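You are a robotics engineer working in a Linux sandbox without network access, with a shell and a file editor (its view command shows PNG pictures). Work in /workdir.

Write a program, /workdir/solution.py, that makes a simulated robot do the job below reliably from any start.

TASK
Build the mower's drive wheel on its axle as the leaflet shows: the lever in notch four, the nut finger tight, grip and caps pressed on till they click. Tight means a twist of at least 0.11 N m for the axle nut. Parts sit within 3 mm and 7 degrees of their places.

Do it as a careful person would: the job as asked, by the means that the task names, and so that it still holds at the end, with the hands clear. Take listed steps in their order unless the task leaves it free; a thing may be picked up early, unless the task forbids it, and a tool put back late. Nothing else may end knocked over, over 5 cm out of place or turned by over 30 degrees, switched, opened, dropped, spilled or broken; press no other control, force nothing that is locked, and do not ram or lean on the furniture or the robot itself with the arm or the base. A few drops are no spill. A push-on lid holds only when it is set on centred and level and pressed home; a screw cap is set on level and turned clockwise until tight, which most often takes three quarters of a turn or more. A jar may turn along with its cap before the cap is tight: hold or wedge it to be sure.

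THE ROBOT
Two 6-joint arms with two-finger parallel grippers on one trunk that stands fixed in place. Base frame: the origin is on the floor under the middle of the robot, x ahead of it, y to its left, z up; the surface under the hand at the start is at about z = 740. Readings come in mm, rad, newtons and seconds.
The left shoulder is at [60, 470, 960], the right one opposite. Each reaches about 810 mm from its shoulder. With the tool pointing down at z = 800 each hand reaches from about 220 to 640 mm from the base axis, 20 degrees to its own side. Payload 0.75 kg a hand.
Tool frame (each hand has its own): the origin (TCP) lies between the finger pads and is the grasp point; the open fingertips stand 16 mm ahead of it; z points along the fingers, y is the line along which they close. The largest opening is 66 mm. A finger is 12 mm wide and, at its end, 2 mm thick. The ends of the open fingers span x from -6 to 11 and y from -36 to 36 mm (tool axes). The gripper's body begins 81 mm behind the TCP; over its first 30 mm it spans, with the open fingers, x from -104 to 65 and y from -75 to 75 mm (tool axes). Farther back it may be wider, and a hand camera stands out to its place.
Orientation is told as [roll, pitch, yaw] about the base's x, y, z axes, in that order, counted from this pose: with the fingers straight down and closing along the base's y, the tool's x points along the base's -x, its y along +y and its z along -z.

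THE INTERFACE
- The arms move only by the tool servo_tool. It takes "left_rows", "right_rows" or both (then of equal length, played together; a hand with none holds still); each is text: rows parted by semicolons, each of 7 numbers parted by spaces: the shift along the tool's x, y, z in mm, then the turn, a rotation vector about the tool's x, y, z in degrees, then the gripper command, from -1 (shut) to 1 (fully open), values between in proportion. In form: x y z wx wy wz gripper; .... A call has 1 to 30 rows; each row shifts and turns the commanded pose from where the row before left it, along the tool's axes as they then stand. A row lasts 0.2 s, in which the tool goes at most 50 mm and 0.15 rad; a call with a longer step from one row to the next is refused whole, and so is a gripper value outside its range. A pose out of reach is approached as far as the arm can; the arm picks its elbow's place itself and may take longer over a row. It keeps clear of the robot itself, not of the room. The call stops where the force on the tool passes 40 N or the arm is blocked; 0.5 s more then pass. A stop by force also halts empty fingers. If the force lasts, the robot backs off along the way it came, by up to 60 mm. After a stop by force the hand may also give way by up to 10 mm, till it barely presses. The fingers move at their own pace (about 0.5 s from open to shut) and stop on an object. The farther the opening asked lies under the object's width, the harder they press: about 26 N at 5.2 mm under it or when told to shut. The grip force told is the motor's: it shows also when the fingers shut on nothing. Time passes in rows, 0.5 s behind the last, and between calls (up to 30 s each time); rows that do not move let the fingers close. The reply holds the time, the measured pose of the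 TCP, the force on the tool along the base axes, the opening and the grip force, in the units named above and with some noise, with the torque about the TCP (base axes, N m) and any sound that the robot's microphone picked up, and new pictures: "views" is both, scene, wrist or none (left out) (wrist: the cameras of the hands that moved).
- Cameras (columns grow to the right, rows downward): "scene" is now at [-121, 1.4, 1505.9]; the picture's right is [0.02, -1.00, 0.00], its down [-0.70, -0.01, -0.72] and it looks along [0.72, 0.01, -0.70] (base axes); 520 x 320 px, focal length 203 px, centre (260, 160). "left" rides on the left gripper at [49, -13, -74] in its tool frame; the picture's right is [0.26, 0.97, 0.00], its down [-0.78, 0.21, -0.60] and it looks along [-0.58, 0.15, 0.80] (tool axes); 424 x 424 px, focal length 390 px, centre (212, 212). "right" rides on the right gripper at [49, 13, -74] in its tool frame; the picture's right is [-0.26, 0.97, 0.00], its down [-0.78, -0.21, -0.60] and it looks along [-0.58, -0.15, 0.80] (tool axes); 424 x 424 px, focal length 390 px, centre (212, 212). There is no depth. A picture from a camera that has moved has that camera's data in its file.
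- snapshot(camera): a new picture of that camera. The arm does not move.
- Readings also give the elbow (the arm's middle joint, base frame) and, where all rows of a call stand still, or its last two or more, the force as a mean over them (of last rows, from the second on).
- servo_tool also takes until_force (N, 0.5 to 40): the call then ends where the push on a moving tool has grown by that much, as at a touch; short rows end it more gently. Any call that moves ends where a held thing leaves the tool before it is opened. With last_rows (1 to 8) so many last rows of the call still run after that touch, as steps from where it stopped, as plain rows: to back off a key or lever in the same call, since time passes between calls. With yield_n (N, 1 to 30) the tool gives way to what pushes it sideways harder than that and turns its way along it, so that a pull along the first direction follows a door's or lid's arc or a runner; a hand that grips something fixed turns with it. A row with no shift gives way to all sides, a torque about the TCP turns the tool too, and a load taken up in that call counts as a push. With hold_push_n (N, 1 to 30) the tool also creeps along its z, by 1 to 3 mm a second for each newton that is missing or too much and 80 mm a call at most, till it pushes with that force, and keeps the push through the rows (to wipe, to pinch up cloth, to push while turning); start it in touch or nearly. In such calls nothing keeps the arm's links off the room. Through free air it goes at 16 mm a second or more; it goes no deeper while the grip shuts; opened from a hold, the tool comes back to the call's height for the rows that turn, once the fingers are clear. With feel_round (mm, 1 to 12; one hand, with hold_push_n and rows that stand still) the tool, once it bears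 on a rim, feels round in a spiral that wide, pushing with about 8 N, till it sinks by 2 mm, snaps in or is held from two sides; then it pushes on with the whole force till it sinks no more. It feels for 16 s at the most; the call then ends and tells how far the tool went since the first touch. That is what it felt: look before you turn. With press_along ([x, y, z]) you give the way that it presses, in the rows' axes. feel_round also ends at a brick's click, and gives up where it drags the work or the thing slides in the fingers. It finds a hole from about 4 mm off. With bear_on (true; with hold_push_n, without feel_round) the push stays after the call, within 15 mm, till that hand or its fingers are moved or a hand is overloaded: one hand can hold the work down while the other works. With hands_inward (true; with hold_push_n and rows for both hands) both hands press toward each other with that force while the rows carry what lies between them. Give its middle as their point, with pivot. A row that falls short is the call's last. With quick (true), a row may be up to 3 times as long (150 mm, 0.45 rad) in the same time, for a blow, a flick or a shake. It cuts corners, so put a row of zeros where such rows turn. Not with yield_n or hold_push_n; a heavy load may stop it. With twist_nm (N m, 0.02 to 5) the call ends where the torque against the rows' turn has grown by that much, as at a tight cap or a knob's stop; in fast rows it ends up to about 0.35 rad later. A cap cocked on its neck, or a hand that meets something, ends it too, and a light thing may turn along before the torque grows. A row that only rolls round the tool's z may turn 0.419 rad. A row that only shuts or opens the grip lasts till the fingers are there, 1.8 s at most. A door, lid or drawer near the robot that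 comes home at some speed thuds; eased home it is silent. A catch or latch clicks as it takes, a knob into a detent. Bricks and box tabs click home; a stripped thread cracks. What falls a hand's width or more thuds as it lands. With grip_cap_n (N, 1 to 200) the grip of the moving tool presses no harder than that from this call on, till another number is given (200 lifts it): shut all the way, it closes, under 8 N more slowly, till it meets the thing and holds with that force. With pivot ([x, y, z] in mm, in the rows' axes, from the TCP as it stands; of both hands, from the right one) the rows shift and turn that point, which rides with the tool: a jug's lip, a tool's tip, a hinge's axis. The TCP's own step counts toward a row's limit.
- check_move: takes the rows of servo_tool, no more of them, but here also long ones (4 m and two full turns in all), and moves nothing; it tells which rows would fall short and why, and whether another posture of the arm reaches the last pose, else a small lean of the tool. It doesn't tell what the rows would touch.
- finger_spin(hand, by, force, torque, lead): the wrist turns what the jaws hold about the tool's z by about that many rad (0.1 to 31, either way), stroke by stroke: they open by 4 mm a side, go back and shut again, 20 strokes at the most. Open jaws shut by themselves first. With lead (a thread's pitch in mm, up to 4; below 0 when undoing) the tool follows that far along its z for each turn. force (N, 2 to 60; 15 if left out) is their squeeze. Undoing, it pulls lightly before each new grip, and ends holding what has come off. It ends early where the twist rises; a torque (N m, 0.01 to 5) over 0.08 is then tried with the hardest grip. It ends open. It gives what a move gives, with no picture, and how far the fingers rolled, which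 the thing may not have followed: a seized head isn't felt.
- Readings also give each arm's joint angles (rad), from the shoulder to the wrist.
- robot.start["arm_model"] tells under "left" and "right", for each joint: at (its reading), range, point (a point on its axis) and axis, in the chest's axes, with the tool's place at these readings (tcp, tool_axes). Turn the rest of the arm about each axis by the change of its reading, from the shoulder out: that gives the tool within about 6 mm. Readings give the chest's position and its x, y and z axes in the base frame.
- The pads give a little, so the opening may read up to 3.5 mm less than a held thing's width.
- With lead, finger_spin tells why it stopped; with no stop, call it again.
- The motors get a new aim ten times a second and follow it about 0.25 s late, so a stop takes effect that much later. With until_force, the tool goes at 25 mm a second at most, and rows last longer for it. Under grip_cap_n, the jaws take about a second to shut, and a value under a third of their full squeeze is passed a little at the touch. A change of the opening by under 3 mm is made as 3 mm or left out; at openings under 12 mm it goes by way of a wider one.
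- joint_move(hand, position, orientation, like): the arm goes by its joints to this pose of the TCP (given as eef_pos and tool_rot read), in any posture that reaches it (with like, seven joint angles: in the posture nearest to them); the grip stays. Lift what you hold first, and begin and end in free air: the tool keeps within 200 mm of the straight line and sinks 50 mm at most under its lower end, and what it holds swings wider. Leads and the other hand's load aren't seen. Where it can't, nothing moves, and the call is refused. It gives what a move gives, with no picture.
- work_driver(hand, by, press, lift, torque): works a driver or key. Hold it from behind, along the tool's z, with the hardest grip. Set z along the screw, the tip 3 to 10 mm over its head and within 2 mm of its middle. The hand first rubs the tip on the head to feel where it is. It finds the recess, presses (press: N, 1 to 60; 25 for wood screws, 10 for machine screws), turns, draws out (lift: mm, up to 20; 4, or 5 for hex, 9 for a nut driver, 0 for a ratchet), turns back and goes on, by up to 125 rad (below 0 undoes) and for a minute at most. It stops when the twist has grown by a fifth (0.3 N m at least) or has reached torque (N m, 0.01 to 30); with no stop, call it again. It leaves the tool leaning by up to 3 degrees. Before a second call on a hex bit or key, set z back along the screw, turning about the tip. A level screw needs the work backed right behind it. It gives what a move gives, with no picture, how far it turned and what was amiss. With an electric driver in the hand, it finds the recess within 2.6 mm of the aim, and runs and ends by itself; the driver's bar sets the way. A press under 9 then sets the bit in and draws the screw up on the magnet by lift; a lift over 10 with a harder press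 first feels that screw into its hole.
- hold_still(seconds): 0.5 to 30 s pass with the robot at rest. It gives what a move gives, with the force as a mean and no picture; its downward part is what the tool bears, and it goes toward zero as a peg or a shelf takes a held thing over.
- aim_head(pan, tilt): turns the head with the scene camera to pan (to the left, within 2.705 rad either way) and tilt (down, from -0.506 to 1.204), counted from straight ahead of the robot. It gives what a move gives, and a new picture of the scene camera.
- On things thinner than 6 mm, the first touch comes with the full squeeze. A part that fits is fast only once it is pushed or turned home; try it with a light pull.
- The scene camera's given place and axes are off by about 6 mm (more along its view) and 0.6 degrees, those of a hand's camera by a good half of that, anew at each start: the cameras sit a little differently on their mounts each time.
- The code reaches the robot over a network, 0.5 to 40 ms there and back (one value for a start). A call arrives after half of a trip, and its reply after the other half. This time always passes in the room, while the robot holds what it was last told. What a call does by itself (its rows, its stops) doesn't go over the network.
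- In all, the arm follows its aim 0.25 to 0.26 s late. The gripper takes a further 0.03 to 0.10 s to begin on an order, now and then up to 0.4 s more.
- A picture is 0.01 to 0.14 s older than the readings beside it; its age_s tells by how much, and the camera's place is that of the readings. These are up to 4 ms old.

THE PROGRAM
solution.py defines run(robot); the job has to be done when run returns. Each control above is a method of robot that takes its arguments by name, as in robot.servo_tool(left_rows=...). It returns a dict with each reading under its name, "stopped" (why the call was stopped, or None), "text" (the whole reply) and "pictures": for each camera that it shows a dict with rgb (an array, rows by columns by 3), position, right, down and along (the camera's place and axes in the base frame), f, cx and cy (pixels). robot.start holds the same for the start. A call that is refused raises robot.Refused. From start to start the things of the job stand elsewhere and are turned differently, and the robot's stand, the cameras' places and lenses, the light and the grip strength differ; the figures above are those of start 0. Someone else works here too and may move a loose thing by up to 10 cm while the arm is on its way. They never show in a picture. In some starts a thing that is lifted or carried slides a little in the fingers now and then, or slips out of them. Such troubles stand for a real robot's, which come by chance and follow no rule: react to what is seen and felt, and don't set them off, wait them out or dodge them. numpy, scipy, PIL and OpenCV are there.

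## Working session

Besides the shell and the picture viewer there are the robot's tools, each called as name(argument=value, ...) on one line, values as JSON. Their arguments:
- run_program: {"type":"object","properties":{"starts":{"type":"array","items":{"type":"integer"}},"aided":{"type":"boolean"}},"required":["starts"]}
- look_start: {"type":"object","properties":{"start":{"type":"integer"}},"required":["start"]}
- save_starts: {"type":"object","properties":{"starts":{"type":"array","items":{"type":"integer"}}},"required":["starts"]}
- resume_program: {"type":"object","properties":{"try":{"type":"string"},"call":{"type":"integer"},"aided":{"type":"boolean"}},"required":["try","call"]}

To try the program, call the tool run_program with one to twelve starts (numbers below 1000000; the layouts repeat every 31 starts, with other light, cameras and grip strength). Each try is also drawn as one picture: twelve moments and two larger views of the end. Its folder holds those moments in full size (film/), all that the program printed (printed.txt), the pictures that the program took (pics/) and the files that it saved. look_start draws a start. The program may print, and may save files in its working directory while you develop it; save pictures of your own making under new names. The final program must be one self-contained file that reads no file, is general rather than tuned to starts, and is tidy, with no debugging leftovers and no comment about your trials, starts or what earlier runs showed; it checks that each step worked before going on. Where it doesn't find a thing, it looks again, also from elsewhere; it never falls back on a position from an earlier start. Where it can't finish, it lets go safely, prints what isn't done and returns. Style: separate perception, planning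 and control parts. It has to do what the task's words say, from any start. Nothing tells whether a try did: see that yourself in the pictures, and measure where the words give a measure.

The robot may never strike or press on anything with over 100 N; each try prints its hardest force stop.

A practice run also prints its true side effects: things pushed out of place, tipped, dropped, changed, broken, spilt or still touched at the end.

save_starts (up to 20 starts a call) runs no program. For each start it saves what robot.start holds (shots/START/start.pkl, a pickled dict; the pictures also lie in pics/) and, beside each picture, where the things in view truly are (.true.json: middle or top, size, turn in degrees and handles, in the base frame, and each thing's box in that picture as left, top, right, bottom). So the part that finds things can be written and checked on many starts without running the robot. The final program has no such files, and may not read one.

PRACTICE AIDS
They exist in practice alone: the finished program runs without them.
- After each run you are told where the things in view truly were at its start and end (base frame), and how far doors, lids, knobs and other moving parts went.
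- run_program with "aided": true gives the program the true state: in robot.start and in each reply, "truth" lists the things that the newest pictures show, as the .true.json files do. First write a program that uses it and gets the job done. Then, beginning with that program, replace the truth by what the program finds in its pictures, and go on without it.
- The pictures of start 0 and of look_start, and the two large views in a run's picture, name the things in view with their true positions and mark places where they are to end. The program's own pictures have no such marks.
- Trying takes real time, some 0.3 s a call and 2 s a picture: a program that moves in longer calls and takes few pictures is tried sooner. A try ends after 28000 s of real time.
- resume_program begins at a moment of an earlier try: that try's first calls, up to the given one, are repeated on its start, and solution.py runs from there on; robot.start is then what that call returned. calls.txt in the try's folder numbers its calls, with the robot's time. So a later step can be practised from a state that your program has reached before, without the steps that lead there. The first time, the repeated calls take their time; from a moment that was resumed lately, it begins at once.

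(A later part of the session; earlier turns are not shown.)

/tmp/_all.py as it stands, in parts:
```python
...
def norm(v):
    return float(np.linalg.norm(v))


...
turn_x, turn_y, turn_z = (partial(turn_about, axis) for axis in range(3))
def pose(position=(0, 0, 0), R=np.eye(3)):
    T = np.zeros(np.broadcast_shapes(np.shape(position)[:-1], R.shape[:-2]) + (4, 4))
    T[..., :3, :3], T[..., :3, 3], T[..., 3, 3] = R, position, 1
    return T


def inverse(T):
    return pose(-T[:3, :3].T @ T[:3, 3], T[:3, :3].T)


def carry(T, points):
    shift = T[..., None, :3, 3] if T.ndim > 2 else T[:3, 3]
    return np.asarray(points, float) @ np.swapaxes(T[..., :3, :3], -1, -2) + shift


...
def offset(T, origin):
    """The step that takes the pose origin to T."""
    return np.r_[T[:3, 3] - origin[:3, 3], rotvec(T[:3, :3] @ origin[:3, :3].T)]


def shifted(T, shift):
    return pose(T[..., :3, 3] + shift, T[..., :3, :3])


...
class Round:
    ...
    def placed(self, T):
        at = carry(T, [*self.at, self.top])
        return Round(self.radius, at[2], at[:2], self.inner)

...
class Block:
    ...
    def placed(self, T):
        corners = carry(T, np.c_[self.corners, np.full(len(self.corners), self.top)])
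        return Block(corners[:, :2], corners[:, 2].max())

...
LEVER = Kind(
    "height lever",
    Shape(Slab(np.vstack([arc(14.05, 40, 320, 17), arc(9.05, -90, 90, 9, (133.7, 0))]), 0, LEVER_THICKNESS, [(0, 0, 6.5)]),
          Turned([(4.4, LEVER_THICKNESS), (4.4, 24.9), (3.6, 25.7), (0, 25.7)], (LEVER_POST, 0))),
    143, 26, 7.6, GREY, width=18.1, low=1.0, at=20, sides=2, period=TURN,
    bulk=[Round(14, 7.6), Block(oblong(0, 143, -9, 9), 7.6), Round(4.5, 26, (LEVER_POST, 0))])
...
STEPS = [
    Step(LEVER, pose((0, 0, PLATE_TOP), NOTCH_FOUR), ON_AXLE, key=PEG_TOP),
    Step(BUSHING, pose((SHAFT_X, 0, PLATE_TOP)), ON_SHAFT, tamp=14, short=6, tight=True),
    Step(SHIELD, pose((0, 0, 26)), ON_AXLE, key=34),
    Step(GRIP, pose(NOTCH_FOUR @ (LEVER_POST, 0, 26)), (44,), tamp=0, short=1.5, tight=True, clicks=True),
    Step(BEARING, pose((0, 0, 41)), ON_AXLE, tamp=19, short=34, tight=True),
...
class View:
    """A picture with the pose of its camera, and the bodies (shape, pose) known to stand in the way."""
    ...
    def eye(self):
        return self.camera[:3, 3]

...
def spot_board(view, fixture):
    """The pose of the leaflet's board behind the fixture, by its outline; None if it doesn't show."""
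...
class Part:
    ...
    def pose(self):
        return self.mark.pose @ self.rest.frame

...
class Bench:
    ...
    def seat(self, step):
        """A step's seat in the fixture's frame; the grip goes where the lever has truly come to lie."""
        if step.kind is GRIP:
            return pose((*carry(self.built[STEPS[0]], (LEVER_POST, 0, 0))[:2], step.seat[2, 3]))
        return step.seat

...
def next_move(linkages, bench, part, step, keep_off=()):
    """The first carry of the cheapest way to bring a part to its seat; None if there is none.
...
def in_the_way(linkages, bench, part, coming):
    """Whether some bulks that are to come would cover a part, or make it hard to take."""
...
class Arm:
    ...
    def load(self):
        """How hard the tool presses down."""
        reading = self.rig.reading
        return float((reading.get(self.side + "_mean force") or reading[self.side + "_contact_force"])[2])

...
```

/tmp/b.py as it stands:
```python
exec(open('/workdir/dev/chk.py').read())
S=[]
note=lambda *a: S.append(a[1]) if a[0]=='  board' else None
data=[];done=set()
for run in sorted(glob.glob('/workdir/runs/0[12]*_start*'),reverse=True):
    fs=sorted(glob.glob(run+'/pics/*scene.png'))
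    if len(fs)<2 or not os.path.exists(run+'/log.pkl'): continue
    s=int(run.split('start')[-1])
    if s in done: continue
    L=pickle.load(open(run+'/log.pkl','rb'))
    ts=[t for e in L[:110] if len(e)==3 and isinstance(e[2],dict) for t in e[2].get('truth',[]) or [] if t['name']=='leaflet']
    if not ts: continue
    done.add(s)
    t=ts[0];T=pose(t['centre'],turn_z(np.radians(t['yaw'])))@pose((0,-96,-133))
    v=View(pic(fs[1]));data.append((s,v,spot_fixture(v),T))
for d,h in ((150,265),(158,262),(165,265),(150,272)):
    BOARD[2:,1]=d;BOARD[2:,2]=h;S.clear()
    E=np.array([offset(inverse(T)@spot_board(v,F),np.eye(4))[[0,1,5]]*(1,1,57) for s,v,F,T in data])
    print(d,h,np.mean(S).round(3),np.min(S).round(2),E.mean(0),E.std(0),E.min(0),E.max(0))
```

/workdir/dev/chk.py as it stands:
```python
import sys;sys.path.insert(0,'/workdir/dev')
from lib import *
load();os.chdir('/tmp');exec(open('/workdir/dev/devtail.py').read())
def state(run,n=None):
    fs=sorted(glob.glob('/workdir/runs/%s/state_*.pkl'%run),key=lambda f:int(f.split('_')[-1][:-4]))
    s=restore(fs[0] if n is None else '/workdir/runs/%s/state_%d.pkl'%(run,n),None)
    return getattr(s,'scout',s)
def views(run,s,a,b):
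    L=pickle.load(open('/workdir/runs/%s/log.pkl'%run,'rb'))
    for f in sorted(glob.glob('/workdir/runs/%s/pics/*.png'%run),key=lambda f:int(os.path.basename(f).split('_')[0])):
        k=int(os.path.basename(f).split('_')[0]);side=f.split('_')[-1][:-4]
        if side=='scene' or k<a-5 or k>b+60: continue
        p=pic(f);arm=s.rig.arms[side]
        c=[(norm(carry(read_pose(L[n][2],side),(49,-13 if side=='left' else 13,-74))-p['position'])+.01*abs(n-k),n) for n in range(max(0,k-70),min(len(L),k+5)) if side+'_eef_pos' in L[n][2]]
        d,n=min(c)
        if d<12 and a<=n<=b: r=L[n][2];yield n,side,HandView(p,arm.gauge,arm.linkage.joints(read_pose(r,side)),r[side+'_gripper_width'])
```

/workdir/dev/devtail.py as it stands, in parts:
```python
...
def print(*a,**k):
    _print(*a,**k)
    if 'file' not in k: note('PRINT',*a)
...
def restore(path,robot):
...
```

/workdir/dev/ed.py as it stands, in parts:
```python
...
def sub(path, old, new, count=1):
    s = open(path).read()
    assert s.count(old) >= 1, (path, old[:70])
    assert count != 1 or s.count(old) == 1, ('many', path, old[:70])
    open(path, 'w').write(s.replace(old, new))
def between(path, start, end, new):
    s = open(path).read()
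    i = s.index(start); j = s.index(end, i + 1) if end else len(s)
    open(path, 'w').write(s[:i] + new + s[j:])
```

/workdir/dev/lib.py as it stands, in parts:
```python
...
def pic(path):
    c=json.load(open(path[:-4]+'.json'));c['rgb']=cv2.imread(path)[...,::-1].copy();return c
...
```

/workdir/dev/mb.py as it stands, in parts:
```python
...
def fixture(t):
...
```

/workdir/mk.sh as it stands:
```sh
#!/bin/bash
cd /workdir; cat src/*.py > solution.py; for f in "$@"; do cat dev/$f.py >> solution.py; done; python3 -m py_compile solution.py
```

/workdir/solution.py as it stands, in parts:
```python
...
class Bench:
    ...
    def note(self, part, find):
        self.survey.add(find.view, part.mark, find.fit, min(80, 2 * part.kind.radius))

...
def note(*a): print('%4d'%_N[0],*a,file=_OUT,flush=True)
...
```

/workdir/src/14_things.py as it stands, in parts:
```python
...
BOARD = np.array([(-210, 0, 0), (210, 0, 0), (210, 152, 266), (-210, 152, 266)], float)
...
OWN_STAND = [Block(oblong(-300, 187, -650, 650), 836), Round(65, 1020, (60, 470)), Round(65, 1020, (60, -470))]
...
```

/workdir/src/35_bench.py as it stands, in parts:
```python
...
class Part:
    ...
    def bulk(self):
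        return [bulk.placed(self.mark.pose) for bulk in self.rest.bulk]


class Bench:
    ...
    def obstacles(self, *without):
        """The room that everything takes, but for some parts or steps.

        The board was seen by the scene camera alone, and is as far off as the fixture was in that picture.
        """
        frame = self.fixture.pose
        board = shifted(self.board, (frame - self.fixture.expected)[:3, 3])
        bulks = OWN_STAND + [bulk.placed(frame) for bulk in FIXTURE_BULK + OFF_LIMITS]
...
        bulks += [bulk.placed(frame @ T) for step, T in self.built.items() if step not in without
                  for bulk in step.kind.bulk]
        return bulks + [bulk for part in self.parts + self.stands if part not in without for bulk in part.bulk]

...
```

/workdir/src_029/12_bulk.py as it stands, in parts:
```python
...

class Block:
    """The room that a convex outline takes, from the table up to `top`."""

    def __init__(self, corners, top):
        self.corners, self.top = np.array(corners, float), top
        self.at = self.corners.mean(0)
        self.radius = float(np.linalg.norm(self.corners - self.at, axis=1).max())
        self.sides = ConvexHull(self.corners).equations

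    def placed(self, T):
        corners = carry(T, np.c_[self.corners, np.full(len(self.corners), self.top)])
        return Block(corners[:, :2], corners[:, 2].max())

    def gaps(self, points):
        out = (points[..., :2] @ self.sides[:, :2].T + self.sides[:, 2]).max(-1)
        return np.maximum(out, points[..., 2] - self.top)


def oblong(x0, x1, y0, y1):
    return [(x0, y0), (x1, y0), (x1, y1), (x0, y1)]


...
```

```bash
cd /workdir && cat > final.sh <<'E'
#!/bin/bash
# builds the tidy program into $1 (default solution.py)
cd /workdir; out=${1:-solution.py}
cat src/*.py | grep -v '  #D$' | sed -E 's/^( *)#F /\1/' | python3 -c "
import sys,re
s=sys.stdin.read()
s=re.sub(r'\n{4,}','\n\n\n',s)
s=re.sub(r'\n\n\n( +)',r'\n\n\1',s)
s=re.sub(r'\n+(# =====)',r'\n\n\n\1',s)
s=re.sub(r'([^\n])\n(class |def |@)(?<!@cache\ndef )',lambda m:m.group(0) if m.group(1) in ')es' and False else m.group(0),s)
open('$out','w').write(s.rstrip()+'\n')"
python3 -m py_compile $out && wc -l $out && grep -nE '\b(note|show|truth|peek|keep|checkpoint|resumed)\(|LAST|MOVES|PUSHES|_N\[|#D|#F' $out | grep -v 'self.note(\|def note(' | head
E
chmod +x final.sh && ./final.sh /tmp/final.py; cat dev/names.py | head -30; python3 -m pyflakes /tmp/final.py 2>&1 | head -5; python3 -m pycodestyle --max-line-length=130 /tmp/final.py 2>&1 | head -5; awk 'length>125' /tmp/final.py | wc -l; ./mk.sh devtail opt
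```

```text
2799 /tmp/final.py
import symtable,builtins,sys,ast
src=open(sys.argv[1] if len(sys.argv)>1 else '/workdir/solution.py').read();top=symtable.symtable(src,'s','exec')
known={s.get_name() for s in top.get_symbols() if s.is_assigned() or s.is_imported() or s.is_namespace()}|set(dir(builtins))
used=set()
def walk(t):
    for s in t.get_symbols():
        if s.is_referenced() and (s.is_global() or t is top):
            used.add(s.get_name())
            if s.get_name() not in known: print('undefined',s.get_name(),'in',t.get_name())
    for c in t.get_children(): walk(c)
walk(top)
tree=ast.parse(src);attrs={n.attr for n in ast.walk(tree) if isinstance(n,ast.Attribute)}
print('unused globals',sorted(known-used-set(dir(builtins))))
print('unused methods',sorted({f.name for c in ast.walk(tree) if isinstance(c,ast.ClassDef) for f in c.body if isinstance(f,ast.FunctionDef) and f.name not in attrs and not f.name.startswith('__')}))
python3.13: No module named pyflakes
python3.13: No module named pycodestyle
6
```

run_program(starts=[44,33,72,50,48,34,37,38,40,43,45,51], aided=true)

```text
start 44: the program ran to its end; ended at 1680 s after 854 calls; force stops 2, the hardest at 43 N; side effects: none; picture: runs/031_start44/film.png
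truly, at the start (base frame, mm): height lever middle [311.0, -216.0, 753.0], turned 129.0 degrees; dust shield middle [477.0, -395.0, 747.0], turned 166.0 degrees; pinion gear middle [319.0, -493.0, 747.0], turned -36.0 degrees; ball bearing middle [234.0, 66.0, 744.0], turned -128.0 degrees; ball bearing middle [350.0, 95.0, 744.0], turned 79.0 degrees; drive wheel middle [485.0, 216.0, 763.0], turned 96.0 degrees; pinion cap middle [689.0, -321.0, 744.0], turned 131.0 degrees; axle nut middle [405.0, 77.0, 745.0], turned 23.0 degrees; hub cap middle [414.0, 1.0, 758.0], turned -45.0 degrees; leaflet middle [730.0, -38.0, 873.0], turned -94.0 degrees
truly, at the end (base frame, mm): height lever middle [382.0, -177.0, 771.0], turned -107.0 degrees; ball bearing middle [400.0, -115.0, 814.0], turned -17.0 degrees; drive wheel middle [400.0, -115.0, 793.0], turned -154.0 degrees; steel washer middle [400.0, -115.0, 820.0], turned 102.0 degrees; axle nut middle [400.0, -115.0, 827.0], turned 22.0 degrees; hub cap middle [400.0, -115.0, 822.0], turned 145.0 degrees; crank gear middle [450.0, -720.0, 751.0], turned -55.0 degrees; sump cover middle [302.0, -814.0, 766.0], turned -90.0 degrees; drive pulley middle [525.0, -715.0, 749.0], turned -90.0 degrees
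the bronze bushing is not where it was
The wheel is built.

start 33: the program ran to its end; ended at 1704 s after 834 calls; force stops 2, the hardest at 43 N; side effects: none; picture: runs/031_start33/film.png
truly, at the start (base frame, mm): bronze bushing middle [414.0, 77.0, 748.0], turned -166.0 degrees; height lever middle [593.0, 45.0, 753.0], turned 99.0 degrees; dust shield middle [416.0, -423.0, 747.0], turned 85.0 degrees; ball bearing middle [364.0, 25.0, 744.0], turned 3.0 degrees; ball bearing middle [339.0, -40.0, 744.0], turned -6.0 degrees; spacer sleeve middle [436.0, 401.0, 750.0], turned -64.0 degrees; drive wheel middle [437.0, 216.0, 763.0], turned 167.0 degrees; steel washer middle [300.0, 305.0, 755.0], turned -90.0 degrees; lever grip middle [332.0, -548.0, 751.0], turned -14.0 degrees; hub cap middle [646.0, -261.0, 758.0], turned -76.0 degrees
truly, at the end (base frame, mm): height lever middle [433.0, -127.0, 771.0], turned -105.0 degrees; ball bearing middle [450.0, -65.0, 814.0], turned 117.0 degrees; drive wheel middle [450.0, -65.0, 793.0], turned 40.0 degrees; steel washer middle [450.0, -65.0, 820.0], turned 90.0 degrees; lever grip middle [415.0, -192.0, 780.0], turned -6.0 degrees; axle nut middle [450.0, -65.0, 827.0], turned 168.0 degrees; hub cap middle [450.0, -65.0, 822.0], turned 28.0 degrees; sump cover middle [352.0, -764.0, 766.0], turned -90.0 degrees; crank gear middle [500.0, -670.0, 751.0], turned -55.0 degrees; drive pulley middle [575.0, -665.0, 749.0], turned -90.0 degrees
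The wheel is built.

start 72: the program ran to its end; ended at 432 s after 208 calls; force stops 1, the hardest at 41 N; side effects: none; picture: runs/031_start72/film.png
truly, at the start (base frame, mm): bronze bushing middle [394.0, -121.0, 748.0], turned 23.0 degrees; height lever middle [489.0, -294.0, 753.0], turned -45.0 degrees; dust shield middle [409.0, -492.0, 747.0], turned -172.0 degrees; bronze washer middle [355.0, -400.0, 755.0], turned -90.0 degrees; pinion gear middle [604.0, -432.0, 747.0], turned -68.0 degrees; ball bearing middle [353.0, 111.0, 744.0], turned 73.0 degrees; ball bearing middle [354.0, -213.0, 744.0], turned -108.0 degrees; drive wheel middle [516.0, 236.0, 763.0], turned 21.0 degrees; lever grip middle [727.0, -460.0, 751.0], turned 169.0 degrees; axle nut middle [524.0, 74.0, 745.0], turned -166.0 degrees; hub cap middle [674.0, -280.0, 758.0], turned 19.0 degrees
truly, at the end (base frame, mm): height lever middle [483.0, -177.0, 771.0], turned -106.0 degrees; dust shield middle [500.0, -115.0, 773.0], turned -90.0 degrees; bronze washer middle [355.0, -400.0, 755.0], turned -90.0 degrees; pinion gear middle [604.0, -432.0, 747.0], turned -68.0 degrees; ball bearing middle [353.0, 111.0, 744.0], turned 73.0 degrees; ball bearing middle [354.0, -213.0, 744.0], turned -108.0 degrees; drive wheel middle [516.0, 236.0, 763.0], turned 21.0 degrees; lever grip middle [727.0, -460.0, 751.0], turned 169.0 degrees; pinion cap middle [514.0, -496.0, 744.0], turned -164.0 degrees; axle nut middle [524.0, 74.0, 745.0], turned -166.0 degrees; hub cap middle [674.0, -280.0, 758.0], turned 19.0 degrees; sump cover middle [402.0, -814.0, 766.0], turned -90.0 degrees; crank gear middle [550.0, -720.0, 751.0], turned -55.0 degrees
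there is no way to take the lever grip
there is no way to take the lever grip
there is no way to take the lever grip
there is no way to take the lever grip
there is no way to take the lever grip
there is no way to take the lever grip
there is no way to take the lever grip
there is no way to take the lever grip
there is no way to take the lever grip
there is no way to take the lever grip
there is no way to take the lever grip
there is no way to take the lever grip
Stopping: the lever grip could not be seated
Not done: lever grip, ball bearing, bronze washer, spacer sleeve, pinion gear, pinion cap, drive wheel, ball bearing, steel washer, axle nut, hub cap

start 50: the program did not end by itself; ended at 187 s after 66 calls; force stops 0; side effects: none; picture: runs/031_start50/film.png
truly, at the start (base frame, mm): bronze bushing middle [341.0, -124.0, 748.0], turned 134.0 degrees; height lever middle [627.0, -197.0, 753.0], turned -113.0 degrees; dust shield middle [460.0, -175.0, 747.0], turned 12.0 degrees; pinion gear middle [497.0, -368.0, 747.0], turned -33.0 degrees; ball bearing middle [611.0, -25.0, 744.0], turned 67.0 degrees; ball bearing middle [433.0, 308.0, 744.0], turned 57.0 degrees; spacer sleeve middle [576.0, 176.0, 750.0], turned 0.0 degrees; drive wheel middle [576.0, 317.0, 763.0], turned 92.0 degrees; steel washer middle [350.0, 355.0, 755.0], turned -90.0 degrees; lever grip middle [410.0, -318.0, 751.0], turned 162.0 degrees; axle nut middle [330.0, 237.0, 745.0], turned 157.0 degrees; hub cap middle [361.0, 66.0, 758.0], turned 173.0 degrees
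truly, at the end (base frame, mm): bronze bushing middle [341.0, -124.0, 748.0], turned 134.0 degrees; height lever middle [627.0, -197.0, 753.0], turned -113.0 degrees; dust shield middle [460.0, -175.0, 747.0], turned 12.0 degrees; pinion gear middle [497.0, -368.0, 747.0], turned -33.0 degrees; ball bearing middle [433.0, 308.0, 744.0], turned 57.0 degrees; spacer sleeve middle [576.0, 176.0, 750.0], turned 0.0 degrees; drive wheel middle [576.0, 317.0, 763.0], turned 92.0 degrees; lever grip middle [410.0, -318.0, 751.0], turned 162.0 degrees; pinion cap middle [514.0, -271.0, 744.0], turned -44.0 degrees; hub cap middle [361.0, 66.0, 758.0], turned 173.0 degrees; crank gear middle [550.0, -620.0, 751.0], turned -55.0 degrees; drive pulley middle [625.0, -615.0, 749.0], turned -90.0 degrees; camshaft middle [570.0, -710.0, 784.0], turned -140.0 degrees; sump cover middle [402.0, -714.0, 766.0], turned -90.0 degrees

start 48: the program ran to its end; ended at 2121 s after 1100 calls; force stops 2, the hardest at 44 N; side effects: none; picture: runs/031_start48/film.png
truly, at the start (base frame, mm): bronze bushing middle [560.0, -464.0, 748.0], turned 6.0 degrees; height lever middle [670.0, -217.0, 753.0], turned 4.0 degrees; dust shield middle [465.0, -402.0, 747.0], turned -88.0 degrees; bronze washer middle [405.0, -250.0, 755.0], turned -90.0 degrees; pinion gear middle [468.0, -85.0, 747.0], turned 72.0 degrees; ball bearing middle [397.0, -43.0, 744.0], turned -170.0 degrees; ball bearing middle [412.0, 56.0, 744.0], turned 146.0 degrees; spacer sleeve middle [370.0, 123.0, 750.0], turned -69.0 degrees; drive wheel middle [588.0, 306.0, 763.0], turned -20.0 degrees; lever grip middle [387.0, -112.0, 751.0], turned -88.0 degrees; pinion cap middle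 [556.0, -375.0, 744.0], turned -50.0 degrees; axle nut middle [358.0, 236.0, 745.0], turned 177.0 degrees; hub cap middle [666.0, -44.0, 758.0], turned -12.0 degrees
truly, at the end (base frame, mm): height lever middle [532.0, -27.0, 771.0], turned -106.0 degrees; drive wheel middle [550.0, 35.0, 793.0], turned -140.0 degrees; lever grip middle [514.0, -92.0, 780.0], turned -71.0 degrees; hub cap middle [550.0, 35.0, 822.0], turned -89.0 degrees; sump cover middle [452.0, -664.0, 766.0], turned -90.0 degrees; crank gear middle [600.0, -570.0, 751.0], turned -55.0 degrees; camshaft middle [620.0, -660.0, 784.0], turned -140.0 degrees
the ball bearing is not in the fingers, which stand at 0 mm
The wheel is built.

start 34: the program ran to its end; ended at 1631 s after 828 calls; force stops 0; side effects: none; picture: runs/031_start34/film.png
truly, at the start (base frame, mm): bronze bushing middle [458.0, -300.0, 748.0], turned -77.0 degrees; height lever middle [403.0, -585.0, 753.0], turned 28.0 degrees; dust shield middle [572.0, -351.0, 747.0], turned -67.0 degrees; pinion gear middle [358.0, -471.0, 747.0], turned -13.0 degrees; ball bearing middle [329.0, -268.0, 744.0], turned -112.0 degrees; ball bearing middle [407.0, 55.0, 744.0], turned 113.0 degrees; spacer sleeve middle [272.0, -130.0, 750.0], turned -5.0 degrees; drive wheel middle [574.0, 174.0, 763.0], turned -175.0 degrees; steel washer middle [300.0, 205.0, 755.0], turned -90.0 degrees; lever grip middle [459.0, -446.0, 751.0], turned 49.0 degrees; axle nut middle [391.0, 99.0, 745.0], turned 167.0 degrees; hub cap middle [594.0, -205.0, 758.0], turned 138.0 degrees
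truly, at the end (base frame, mm): height lever middle [433.0, -227.0, 771.0], turned -105.0 degrees; drive wheel middle [450.0, -165.0, 793.0], turned -173.0 degrees; lever grip middle [415.0, -292.0, 780.0], turned 4.0 degrees; hub cap middle [450.0, -165.0, 822.0], turned 20.0 degrees
The wheel is built.

start 37: the program ran to its end; ended at 1560 s after 805 calls; force stops 2, the hardest at 42 N; side effects: none; picture: runs/031_start37/film.png
truly, at the start (base frame, mm): height lever middle [497.0, -496.0, 753.0], turned -87.0 degrees; dust shield middle [374.0, -332.0, 747.0], turned 70.0 degrees; pinion gear middle [428.0, -592.0, 747.0], turned -58.0 degrees; ball bearing middle [585.0, -96.0, 744.0], turned -113.0 degrees; ball bearing middle [234.0, 105.0, 744.0], turned 121.0 degrees; spacer sleeve middle [399.0, 16.0, 750.0], turned 153.0 degrees; drive wheel middle [492.0, 206.0, 763.0], turned 144.0 degrees; steel washer middle [250.0, 255.0, 755.0], turned -90.0 degrees; lever grip middle [492.0, -330.0, 751.0], turned -167.0 degrees; axle nut middle [317.0, 57.0, 745.0], turned 150.0 degrees; hub cap middle [511.0, -101.0, 758.0], turned -88.0 degrees
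truly, at the end (base frame, mm): height lever middle [382.0, -177.0, 771.0], turned -106.0 degrees; ball bearing middle [400.0, -115.0, 814.0], turned -102.0 degrees; drive wheel middle [400.0, -115.0, 793.0], turned -108.0 degrees; steel washer middle [400.0, -115.0, 820.0], turned 99.0 degrees; lever grip middle [364.0, -242.0, 780.0], turned 38.0 degrees; hub cap middle [400.0, -115.0, 822.0], turned 49.0 degrees; crank gear middle [450.0, -720.0, 751.0], turned -55.0 degrees; sump cover middle [302.0, -814.0, 766.0], turned -90.0 degrees; drive pulley middle [525.0, -715.0, 749.0], turned -90.0 degrees
the hub cap is not where it was
The wheel is built.

start 38: the program ran to its end; ended at 2079 s after 1115 calls; force stops 1, the hardest at 42 N; side effects: none; picture: runs/031_start38/film.png
truly, at the start (base frame, mm): height lever middle [663.0, -365.0, 753.0], turned -100.0 degrees; dust shield middle [530.0, -236.0, 747.0], turned 148.0 degrees; bronze washer middle [355.0, -300.0, 755.0], turned -90.0 degrees; pinion gear middle [365.0, -387.0, 747.0], turned -16.0 degrees; ball bearing middle [419.0, 450.0, 744.0], turned 145.0 degrees; ball bearing middle [437.0, 365.0, 744.0], turned 164.0 degrees; spacer sleeve middle [583.0, 377.0, 750.0], turned 112.0 degrees; drive wheel middle [560.0, 223.0, 763.0], turned 8.0 degrees; steel washer middle [350.0, 355.0, 755.0], turned -90.0 degrees; lever grip middle [441.0, -521.0, 751.0], turned 117.0 degrees; axle nut middle [381.0, 141.0, 745.0], turned 146.0 degrees; hub cap middle [361.0, 60.0, 758.0], turned 88.0 degrees
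truly, at the end (base frame, mm): height lever middle [482.0, -77.0, 771.0], turned -106.0 degrees; drive wheel middle [500.0, -15.0, 793.0], turned -126.0 degrees; lever grip middle [463.0, -141.0, 780.0], turned -59.0 degrees; hub cap middle [500.0, -15.0, 822.0], turned 141.0 degrees; sump cover middle [402.0, -714.0, 766.0], turned -90.0 degrees; crank gear middle [550.0, -620.0, 751.0], turned -55.0 degrees; camshaft middle [570.0, -710.0, 784.0], turned -140.0 degrees; drive pulley middle [625.0, -615.0, 749.0], turned -90.0 degrees
The wheel is built.

start 40: the program ran to its end; ended at 1529 s after 788 calls; force stops 1, the hardest at 43 N; side effects: none; picture: runs/031_start40/film.png
truly, at the start (base frame, mm): bronze bushing middle [628.0, -286.0, 748.0], turned 112.0 degrees; height lever middle [300.0, -212.0, 753.0], turned 125.0 degrees; dust shield middle [450.0, -339.0, 747.0], turned -99.0 degrees; bronze washer middle [255.0, -400.0, 755.0], turned -90.0 degrees; pinion gear middle [234.0, -458.0, 747.0], turned 78.0 degrees; ball bearing middle [238.0, -74.0, 744.0], turned -42.0 degrees; ball bearing middle [404.0, 329.0, 744.0], turned -19.0 degrees; drive wheel middle [422.0, 164.0, 763.0], turned -80.0 degrees; lever grip middle [448.0, -472.0, 751.0], turned -54.0 degrees; pinion cap middle [479.0, -241.0, 744.0], turned 78.0 degrees; hub cap middle [507.0, 3.0, 758.0], turned 140.0 degrees; leaflet middle [760.0, -203.0, 873.0], turned -90.0 degrees
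truly, at the end (base frame, mm): height lever middle [382.0, -177.0, 771.0], turned -106.0 degrees; drive wheel middle [400.0, -115.0, 793.0], turned 50.0 degrees; lever grip middle [363.0, -242.0, 780.0], turned 5.0 degrees; hub cap middle [400.0, -115.0, 822.0], turned 150.0 degrees; crank gear middle [450.0, -720.0, 751.0], turned -55.0 degrees; sump cover middle [302.0, -814.0, 766.0], turned -90.0 degrees; drive pulley middle [525.0, -715.0, 749.0], turned -90.0 degrees
the dust shield is not in the fingers, which stand at 0 mm
The wheel is built.

start 43: the program ran to its end; ended at 1012 s after 394 calls; force stops 0; side effects: none; picture: runs/031_start43/film.png
truly, at the start (base frame, mm): bronze bushing middle [318.0, -2.0, 748.0], turned -113.0 degrees; height lever middle [635.0, -302.0, 753.0], turned -17.0 degrees; dust shield middle [422.0, -341.0, 747.0], turned -107.0 degrees; pinion gear middle [350.0, -217.0, 747.0], turned 155.0 degrees; ball bearing middle [293.0, -182.0, 744.0], turned -113.0 degrees; ball bearing middle [324.0, 323.0, 744.0], turned -4.0 degrees; spacer sleeve middle [285.0, 134.0, 750.0], turned 170.0 degrees; drive wheel middle [491.0, 176.0, 763.0], turned -21.0 degrees; lever grip middle [427.0, -218.0, 751.0], turned -179.0 degrees; axle nut middle [461.0, 358.0, 745.0], turned 164.0 degrees; hub cap middle [510.0, -20.0, 758.0], turned 29.0 degrees
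truly, at the end (base frame, mm): height lever middle [614.0, -268.0, 752.0], turned -37.0 degrees; dust shield middle [422.0, -341.0, 747.0], turned -107.0 degrees; pinion gear middle [350.0, -217.0, 747.0], turned 155.0 degrees; ball bearing middle [293.0, -182.0, 744.0], turned -113.0 degrees; ball bearing middle [324.0, 323.0, 744.0], turned -4.0 degrees; spacer sleeve middle [285.0, 134.0, 750.0], turned 170.0 degrees; drive wheel middle [491.0, 176.0, 763.0], turned -21.0 degrees; lever grip middle [427.0, -218.0, 751.0], turned -179.0 degrees; pinion cap middle [388.0, -526.0, 744.0], turned -70.0 degrees; hub cap middle [510.0, -20.0, 758.0], turned 29.0 degrees; crank gear middle [450.0, -620.0, 751.0], turned -55.0 degrees; sump cover middle [302.0, -714.0, 766.0], turned -90.0 degrees; camshaft middle [470.0, -710.0, 784.0], turned -140.0 degrees; drive pulley middle [525.0, -615.0, 749.0], turned -90.0 degrees
the height lever is not in the fingers, which stand at 0 mm
the height lever is not found
the height lever is not found
the height lever is not found
Stopping: the height lever is not found
Not done: height lever, bronze bushing, dust shield, lever grip, ball bearing, bronze washer, spacer sleeve, pinion gear, pinion cap, drive wheel, ball bearing, steel washer, axle nut, hub cap

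start 45: the program ran to its end; ended at 1820 s after 863 calls; force stops 1, the hardest at 42 N; side effects: none; picture: runs/031_start45/film.png
truly, at the start (base frame, mm): bronze bushing middle [587.0, -299.0, 748.0], turned 91.0 degrees; height lever middle [604.0, -413.0, 753.0], turned 102.0 degrees; dust shield middle [463.0, -277.0, 747.0], turned 71.0 degrees; bronze washer middle [305.0, -350.0, 755.0], turned -90.0 degrees; pinion gear middle [424.0, -501.0, 747.0], turned 62.0 degrees; ball bearing middle [551.0, 113.0, 744.0], turned -148.0 degrees; ball bearing middle [406.0, 111.0, 744.0], turned 47.0 degrees; spacer sleeve middle [469.0, 108.0, 750.0], turned -117.0 degrees; drive wheel middle [516.0, 351.0, 763.0], turned 102.0 degrees; lever grip middle [512.0, -407.0, 751.0], turned 132.0 degrees; axle nut middle [325.0, 246.0, 745.0], turned 52.0 degrees; hub cap middle [573.0, 39.0, 758.0], turned 27.0 degrees; leaflet middle [750.0, -98.0, 873.0], turned -94.0 degrees
truly, at the end (base frame, mm): height lever middle [432.0, -126.0, 771.0], turned -106.0 degrees; drive wheel middle [450.0, -66.0, 794.0], turned -135.0 degrees; lever grip middle [413.0, -191.0, 780.0], turned -35.0 degrees; hub cap middle [573.0, 39.0, 758.0], turned 27.0 degrees; sump cover middle [352.0, -764.0, 766.0], turned -90.0 degrees; crank gear middle [500.0, -670.0, 751.0], turned -55.0 degrees; drive pulley middle [575.0, -665.0, 749.0], turned -90.0 degrees
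the lever grip is not where it was
the ball bearing is not in the fingers, which stand at 0 mm
the ball bearing is not found
the ball bearing is not found
the ball bearing is not found
Stopping: the ball bearing is not found
Not done: ball bearing, steel washer, axle nut, hub cap

start 51: the program ran to its end; ended at 1935 s after 992 calls; force stops 2, the hardest at 45 N; side effects: none; picture: runs/031_start51/film.png
truly, at the start (base frame, mm): bronze bushing middle [391.0, -185.0, 748.0], turned 179.0 degrees; height lever middle [624.0, -351.0, 753.0], turned -49.0 degrees; dust shield middle [581.0, -637.0, 747.0], turned -120.0 degrees; bronze washer middle [355.0, -450.0, 755.0], turned -90.0 degrees; pinion gear middle [422.0, -524.0, 747.0], turned -35.0 degrees; ball bearing middle [397.0, -6.0, 744.0], turned 103.0 degrees; ball bearing middle [385.0, -86.0, 744.0], turned 84.0 degrees; drive wheel middle [567.0, 125.0, 763.0], turned 167.0 degrees; steel washer middle [350.0, 205.0, 755.0], turned -90.0 degrees; lever grip middle [364.0, -567.0, 751.0], turned 133.0 degrees; pinion cap middle [691.0, -515.0, 744.0], turned -33.0 degrees; axle nut middle [318.0, 49.0, 745.0], turned -21.0 degrees; hub cap middle [617.0, -504.0, 758.0], turned -23.0 degrees
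truly, at the end (base frame, mm): height lever middle [482.0, -227.0, 771.0], turned -106.0 degrees; drive wheel middle [500.0, -165.0, 793.0], turned 139.0 degrees; steel washer middle [500.0, -165.0, 820.0], turned -171.0 degrees; lever grip middle [464.0, -292.0, 780.0], turned -66.0 degrees; hub cap middle [500.0, -165.0, 822.0], turned 117.0 degrees
The wheel is built.
```

```bash
cd /workdir; ls runs/031_start50 | head -20; tail -c 600 runs/031_start50/printed.txt; tail -n 8 runs/031_start50/notes.txt | cut -c1-200; tail -n 3 runs/031_start50/calls.txt | cut -c1-200
```

```text
calls.txt
film
film.png
notes.txt
pics
printed.txt
solution.py
state_66.pkl
  66   found pinion cap 0.71 [ 517.3 -273.2  748. ] 0
  66   found spacer sleeve 0.68 [579.4 174.8 760. ] 0
  66   found bronze washer 0.66 [ 357.9 -301.1  757. ] 0
  66   found hub cap 0.64 [365.6  65.8 775. ] 0
  66   found bronze bushing 0.64 [ 344.7 -124.1  756. ] 0
  66   found steel washer 0.64 [354.6 354.3 756.3] 0
  66   found pinion gear 0.63 [ 499.6 -369.7  754. ] 18
  66 CHECKPOINT height lever
64 179.0 s servo_tool
65 181.9 s joint_move
66 187.3 s servo_tool
```

```bash
cd /workdir && ./st 031_start43 "height lever" | grep -v " aim " | cut -c1-150 | head -30; echo; grep -n -B14 -A14 "not in the fingers" runs/031_start45/notes.txt | grep -v " aim \|line up" | cut -c1-150 | head -30
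```

```text
 60 CHECKPOINT height lever
 60 height lever right cost 1.7 lean 7.0 via None
 67 lower [2. 0.9 1.2] 1.4
 68 lower [2.1 1. 0.8] 0.9
 69 shut height lever 17.0 off [-2. -0.1 0.1 -0.1 -0.4 0.2]
 71 held 0.69 244 17.0 [0.3 -0.6 -0.7 1.2 -0.9 0.3]
 73 STOP the held thing left the tool
 73 SOUND heard: thud
 74 PRINT the height lever is not in the fingers, which stand at 0 mm
 169 PRINT the height lever is not found
 171 built height lever 0.18 0.18 298 [-1. -1.7 21.1 -6.9 3.6 1.1]
 171 TRUTH [614.0, -268.0, 752.0] yaw -37.0 tilt 90 z -5.0
 173 built height lever 0.29 0.29 303 [-2.8 -1. 56.7 -7.3 2.2 3.3]
 173 TRUTH [614.0, -268.0, 752.0] yaw -37.0 tilt 90 z -5.0
 175 built height lever 0.23 0.23 317 [0. 0.1 76.7 0 -1.7 0.3]
 175 TRUTH [614.0, -268.0, 752.0] yaw -37.0 tilt 90 z -5.0
 273 PRINT the height lever is not found
 275 built height lever 0.42 0.42 262 [-2.9 -0.7 61.2 -6.8 1.7 2.5]
 275 TRUTH [614.0, -268.0, 752.0] yaw -37.0 tilt 90 z -5.0
 277 built height lever 0.27 0.27 265 [-1.1 2. 84.2 6.5 4.7 5.1]
 277 TRUTH [614.0, -268.0, 752.0] yaw -37.0 tilt 90 z -5.0
 282 built height lever 0.14 0.14 371 [0. 0 45.1 0.5 -0.2 -0.2]
 282 TRUTH [614.0, -268.0, 752.0] yaw -37.0 tilt 90 z -5.0
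 392 PRINT the height lever is not found
 392 PRINT Stopping: the height lever is not found
 394 PRINT Not done: height lever, bronze bushing, dust shield, lever grip, ball bearing, bronze washer, spacer sleeve, pinion gear, pinion cap, drive

470- 522    TRUTH [450.0, -66.0, 794.0] yaw -135.0 tilt 0 z 30.0
471- 522 CHECKPOINT ball bearing
472- 522 ball bearing left cost 1.4 lean 30.0 via None
475- 526   confirm 0.69 0.69 [ 0.2  0.1 -0.9]
478- 530     lower [1.6 0.1 0.8] 1.5
479- 531   shut ball bearing 26.0 off [-0.9  0.   0.5 -0.4 -0.   0.3]
480- 533   held 0.82 327 26.0 [ 0.5 -0.1 -0.1 -0.  -0.1 -0. ]
482- 535 STOP  the held thing left the tool
484: 536 PRINT the ball bearing is not in the fingers, which stand at 0 mm
486- 541   hunt 0 of 1 left (0, 1046)
488- 543   hunt 0 of 1 left (0, 991)
490- 545   hunt 0 of 1 left (0, 881)
492- 547   hunt 0 of 1 left (0, 793)
494- 549   hunt 0 of 1 left (0, 703)
497- 553   hunt 0 of 1 left (0, 587)
```

```bash
cd /workdir && cat > /tmp/a.py <<'E'
exec(open('/workdir/dev/chk.py').read())
import resource,faulthandler
faulthandler.dump_traceback_later(200,exit=True)
job=restore('/workdir/runs/031_start50/state_66.pkl',None);b=job.bench;lk=job.linkages
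step=STEPS[0];t0=time.time()
coming=[k.placed(b.fixture.pose@b.seat(step)) for k in step.kind.bulk]
for p in list(b.parts):
    if p.kind is not step.kind and in_the_way(lk,b,p,coming):
        m=next_move(lk,b,p,next(l for l in STEPS if l.kind is p.kind),coming)
        print(p.kind.name,m and m.cost,time.time()-t0,resource.getrusage(0).ru_maxrss/1e3)
m=next_move(lk,b,next(p for p in b.parts if p.kind is LEVER),step);print(m.cost,time.time()-t0,resource.getrusage(0).ru_maxrss/1e3)
v=View(pic(sorted(glob.glob('/workdir/runs/031_start50/pics/*scene.png'))[-1]));spot_board(v,b.fixture.expected);print(resource.getrusage(0).ru_maxrss/1e3)
E
python3 /tmp/a.py 2>&1 | head -c 2500; free -m; ls -l --time-style=full-iso runs/031_start50/ runs/031_start44/state_* runs/031_start43/state_* | cut -c24-120 | head -24; for s in 44 33 72 48 34 37 38 40 43 45 51; do ls -l --time-style=+%T runs/031_start$s/pics/*scene.png | tail -1 | awk '{printf "%s ", $6}'; done
```

```text
dust shield 5.004839632684034 16.838379621505737 719.464
2.0860083586885576 17.83978796005249 719.464
872.396
               total        used        free      shared  buff/cache   available
Mem:            3984         404        3441          13         389        3579
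Swap:              0           0           0
t 1697154 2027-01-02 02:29:03.791288273 +0000 runs/031_start43/state_60.pkl
t 1697062 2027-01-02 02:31:38.318591737 +0000 runs/031_start44/state_165.pkl
t 1698548 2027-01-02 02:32:33.261961508 +0000 runs/031_start44/state_199.pkl
t 1700473 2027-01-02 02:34:57.770668523 +0000 runs/031_start44/state_272.pkl
t 1701553 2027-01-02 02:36:41.713241649 +0000 runs/031_start44/state_331.pkl
t 1702538 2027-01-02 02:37:37.933976074 +0000 runs/031_start44/state_364.pkl
t 1703530 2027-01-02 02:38:46.731216790 +0000 runs/031_start44/state_409.pkl
t 1704266 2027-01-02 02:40:00.855872724 +0000 runs/031_start44/state_464.pkl
t 1705246 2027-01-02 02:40:59.963245371 +0000 runs/031_start44/state_512.pkl
t 1706441 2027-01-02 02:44:06.100619027 +0000 runs/031_start44/state_577.pkl
t 1695036 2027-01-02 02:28:09.073948879 +0000 runs/031_start44/state_61.pkl
t 1707175 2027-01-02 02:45:54.740523223 +0000 runs/031_start44/state_636.pkl
t 1708157 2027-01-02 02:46:47.373086181 +0000 runs/031_start44/state_665.pkl
t 1709144 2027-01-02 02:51:08.437215077 +0000 runs/031_start44/state_805.pkl
t 1695277 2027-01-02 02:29:37.834685052 +0000 runs/031_start44/state_97.pkl



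t    1396 1970-01-01 00:00:00.000000000 +0000 calls.txt
t    4096 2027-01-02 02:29:22.805952403 +0000 film
t 1318641 1970-01-01 00:00:00.000000000 +0000 film.png
t    3237 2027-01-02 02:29:10.706099657 +0000 notes.txt
t    4096 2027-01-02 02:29:05.086411103 +0000 pics
t       0 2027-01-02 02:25:32.534680217 +0000 printed.txt
00:00:00 00:00:00 00:00:00 00:00:00 00:00:00 00:00:00 00:00:00 00:00:00 00:00:00 00:00:00 00:00:00 
```

```bash
cd /workdir && python3 - <<'E'
exec(open('/workdir/dev/ed.py').read())
between('src/12_bulk.py','class Block:','def oblong(','''class Block:
    """The room that a convex outline takes, from the table up to `top`, less what some planes cut off."""

    def __init__(self, corners, top, cuts=()):
        self.corners, self.top, self.cuts = np.array(corners, float), top, np.reshape(cuts, (-1, 4))
        self.at = self.corners.mean(0)
        self.radius = float(np.linalg.norm(self.corners - self.at, axis=1).max())
        self.sides = ConvexHull(self.corners).equations

    def placed(self, T):
        corners = carry(T, np.c_[self.corners, np.full(len(self.corners), self.top)])
        return Block(corners[:, :2], corners[:, 2].max(), self.cuts @ inverse(T))

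    def gaps(self, points):
        x, y, z = np.moveaxis(points, -1, 0).copy()
        gaps = reduce(np.maximum, (a * x + b * y + c for a, b, c in self.sides), z - self.top)
        return reduce(np.maximum, (a * x + b * y + c * z + d for a, b, c, d in self.cuts), gaps)


''')
sub('src/14_things.py','BOARD_BULK = [Block(oblong(-226, 226, 38 * i - 25, 210), 67 * (i + 1)) for i in range(4)]','BOARD_BULK = Block(oblong(-222, 222, -16, 210), 270, [(0, -0.868, 0.496, -14)])')
sub('src/35_bench.py','''        bulks += [bulk.placed(board) for bulk in BOARD_BULK]
''','')
sub('src/35_bench.py','bulks = OWN_STAND + [bulk.placed(frame)','bulks = OWN_STAND + [BOARD_BULK.placed(board)] + [bulk.placed(frame)')
E
grep -n "def oblong" src/12_bulk.py; python3 /tmp/b.py 2>&1 | cut -c1-200 | head -5
cat > /tmp/c.py <<'E'
exec(open('/workdir/dev/chk.py').read())
for run in sorted(glob.glob('/workdir/runs/031_*')):
    if not os.path.exists(run+'/log.pkl'): continue
    L=pickle.load(open(run+'/log.pkl','rb'));b=state(os.path.basename(run)).bench
    t=[t for e in L[:110] for t in e[2].get('truth',[]) or [] if t['name']=='leaflet'][0]
    T=pose(t['centre'],turn_z(np.radians(t['yaw'])))@pose((0,-96,-133))
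    print(run[-7:],offset(inverse(T)@shifted(b.board,(b.fixture.pose-b.fixture.expected)[:3,3]),np.eye(4))[[0,1,5]]*(1,1,57),end='; ')
    if run.endswith('45'): Z=[(i,t['centre'],t['tilt']) for i,e in enumerate(L) for t in e[2].get('truth',[]) or [] if t['name']=='ball bearing' and i>520]
print(Z[:3],Z[-3:],len(Z))
E
python3 /tmp/c.py 2>&1 | head -c 1500; python3 dev/lg.py 031_start45 533 536 | cut -c1-120
```

```text
37:def oblong(x0, x1, y0, y1):
[ 731.6 -451.4  753. ] 169.9909223308822 [ 743.8 -204.4  740. ] -95.49999999999999
all 1.1832067093421799 [ 0.  57.5] 9 [-60.  -52.5 -45.  -37.5  52.5  55.   57.5  60.   67.5]
no board 0.8598984471805969 [ 0. 60.] 9 [-60.  -52.5 -45.  -37.5  52.5  55.   57.5  60.   67.5]
Move(cost=np.float64(3.9001413028151743), side='right', hold=Kind(name='lever grip', shape=<__main__.Shape object at 0x7fe35e7bfce0>, radius=11, height=28, level=26, tint=(0.15, 0.8, -2, -0.1), width=
       [-0.,  1., -0.,  0.],
start33 [-1.4  9.9 -1. ]; start34 [-1.2 16.  -0. ]; start37 [-3.6  1.1 -2.5]; start38 [ 0.9  0.1 -1. ]; start40 [ 5.6 11.5 -0. ]; start43 [-2.5 14.5 -0.5]; start44 [-1.2  9.2  0. ]; start45 [-2.4 18.6 -0.5]; start48 [-2.   7.7  0.5]; start51 [-2.4  5.1 -0.5]; start72 [-3.5  8.   0.5]; [(521, [551.0, 113.0, 744.0], 0), (521, [450.0, -65.0, 785.0], 0), (522, [551.0, 113.0, 744.0], 0)] [(862, [450.0, -65.0, 785.0], 0), (863, [554.0, 125.0, 754.0], 90), (863, [450.0, -65.0, 785.0], 0)] 686
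533 l 8 g -1.0000 t 1002.9 [554.4 124.7 802.4] F [ 4.4 -1.8 -3. ] T [-0.07, -0.07, 0.07] w 26.0 30.1 [0.499, 0.831, 0.0,
534 l 1 g joint_move t 1003.7 [554.4 124.7 802.6] F [ 3.8 -1.2 -3.2] T [-0.05, -0.07, 0.04] w 26.0 30.0 [0.499, 0.831, 0
535 l 18 g -1.0000 t 1005.3 [554.3 126.3 862.2] F [-1.3  1.7 -2.1] T [-0.01, -0.04, 0.05] w 0.0 23.7 [0.499, 0.73, 0.0, 
536 l 1 g joint_move t 1006.0 [554.5 126.4 862.4] F [ 0.1  0.2 -1.5] T [-0.05, -0.09, 0.03] w 0.0 23.6 [0.499, 0.73, 0.0
```

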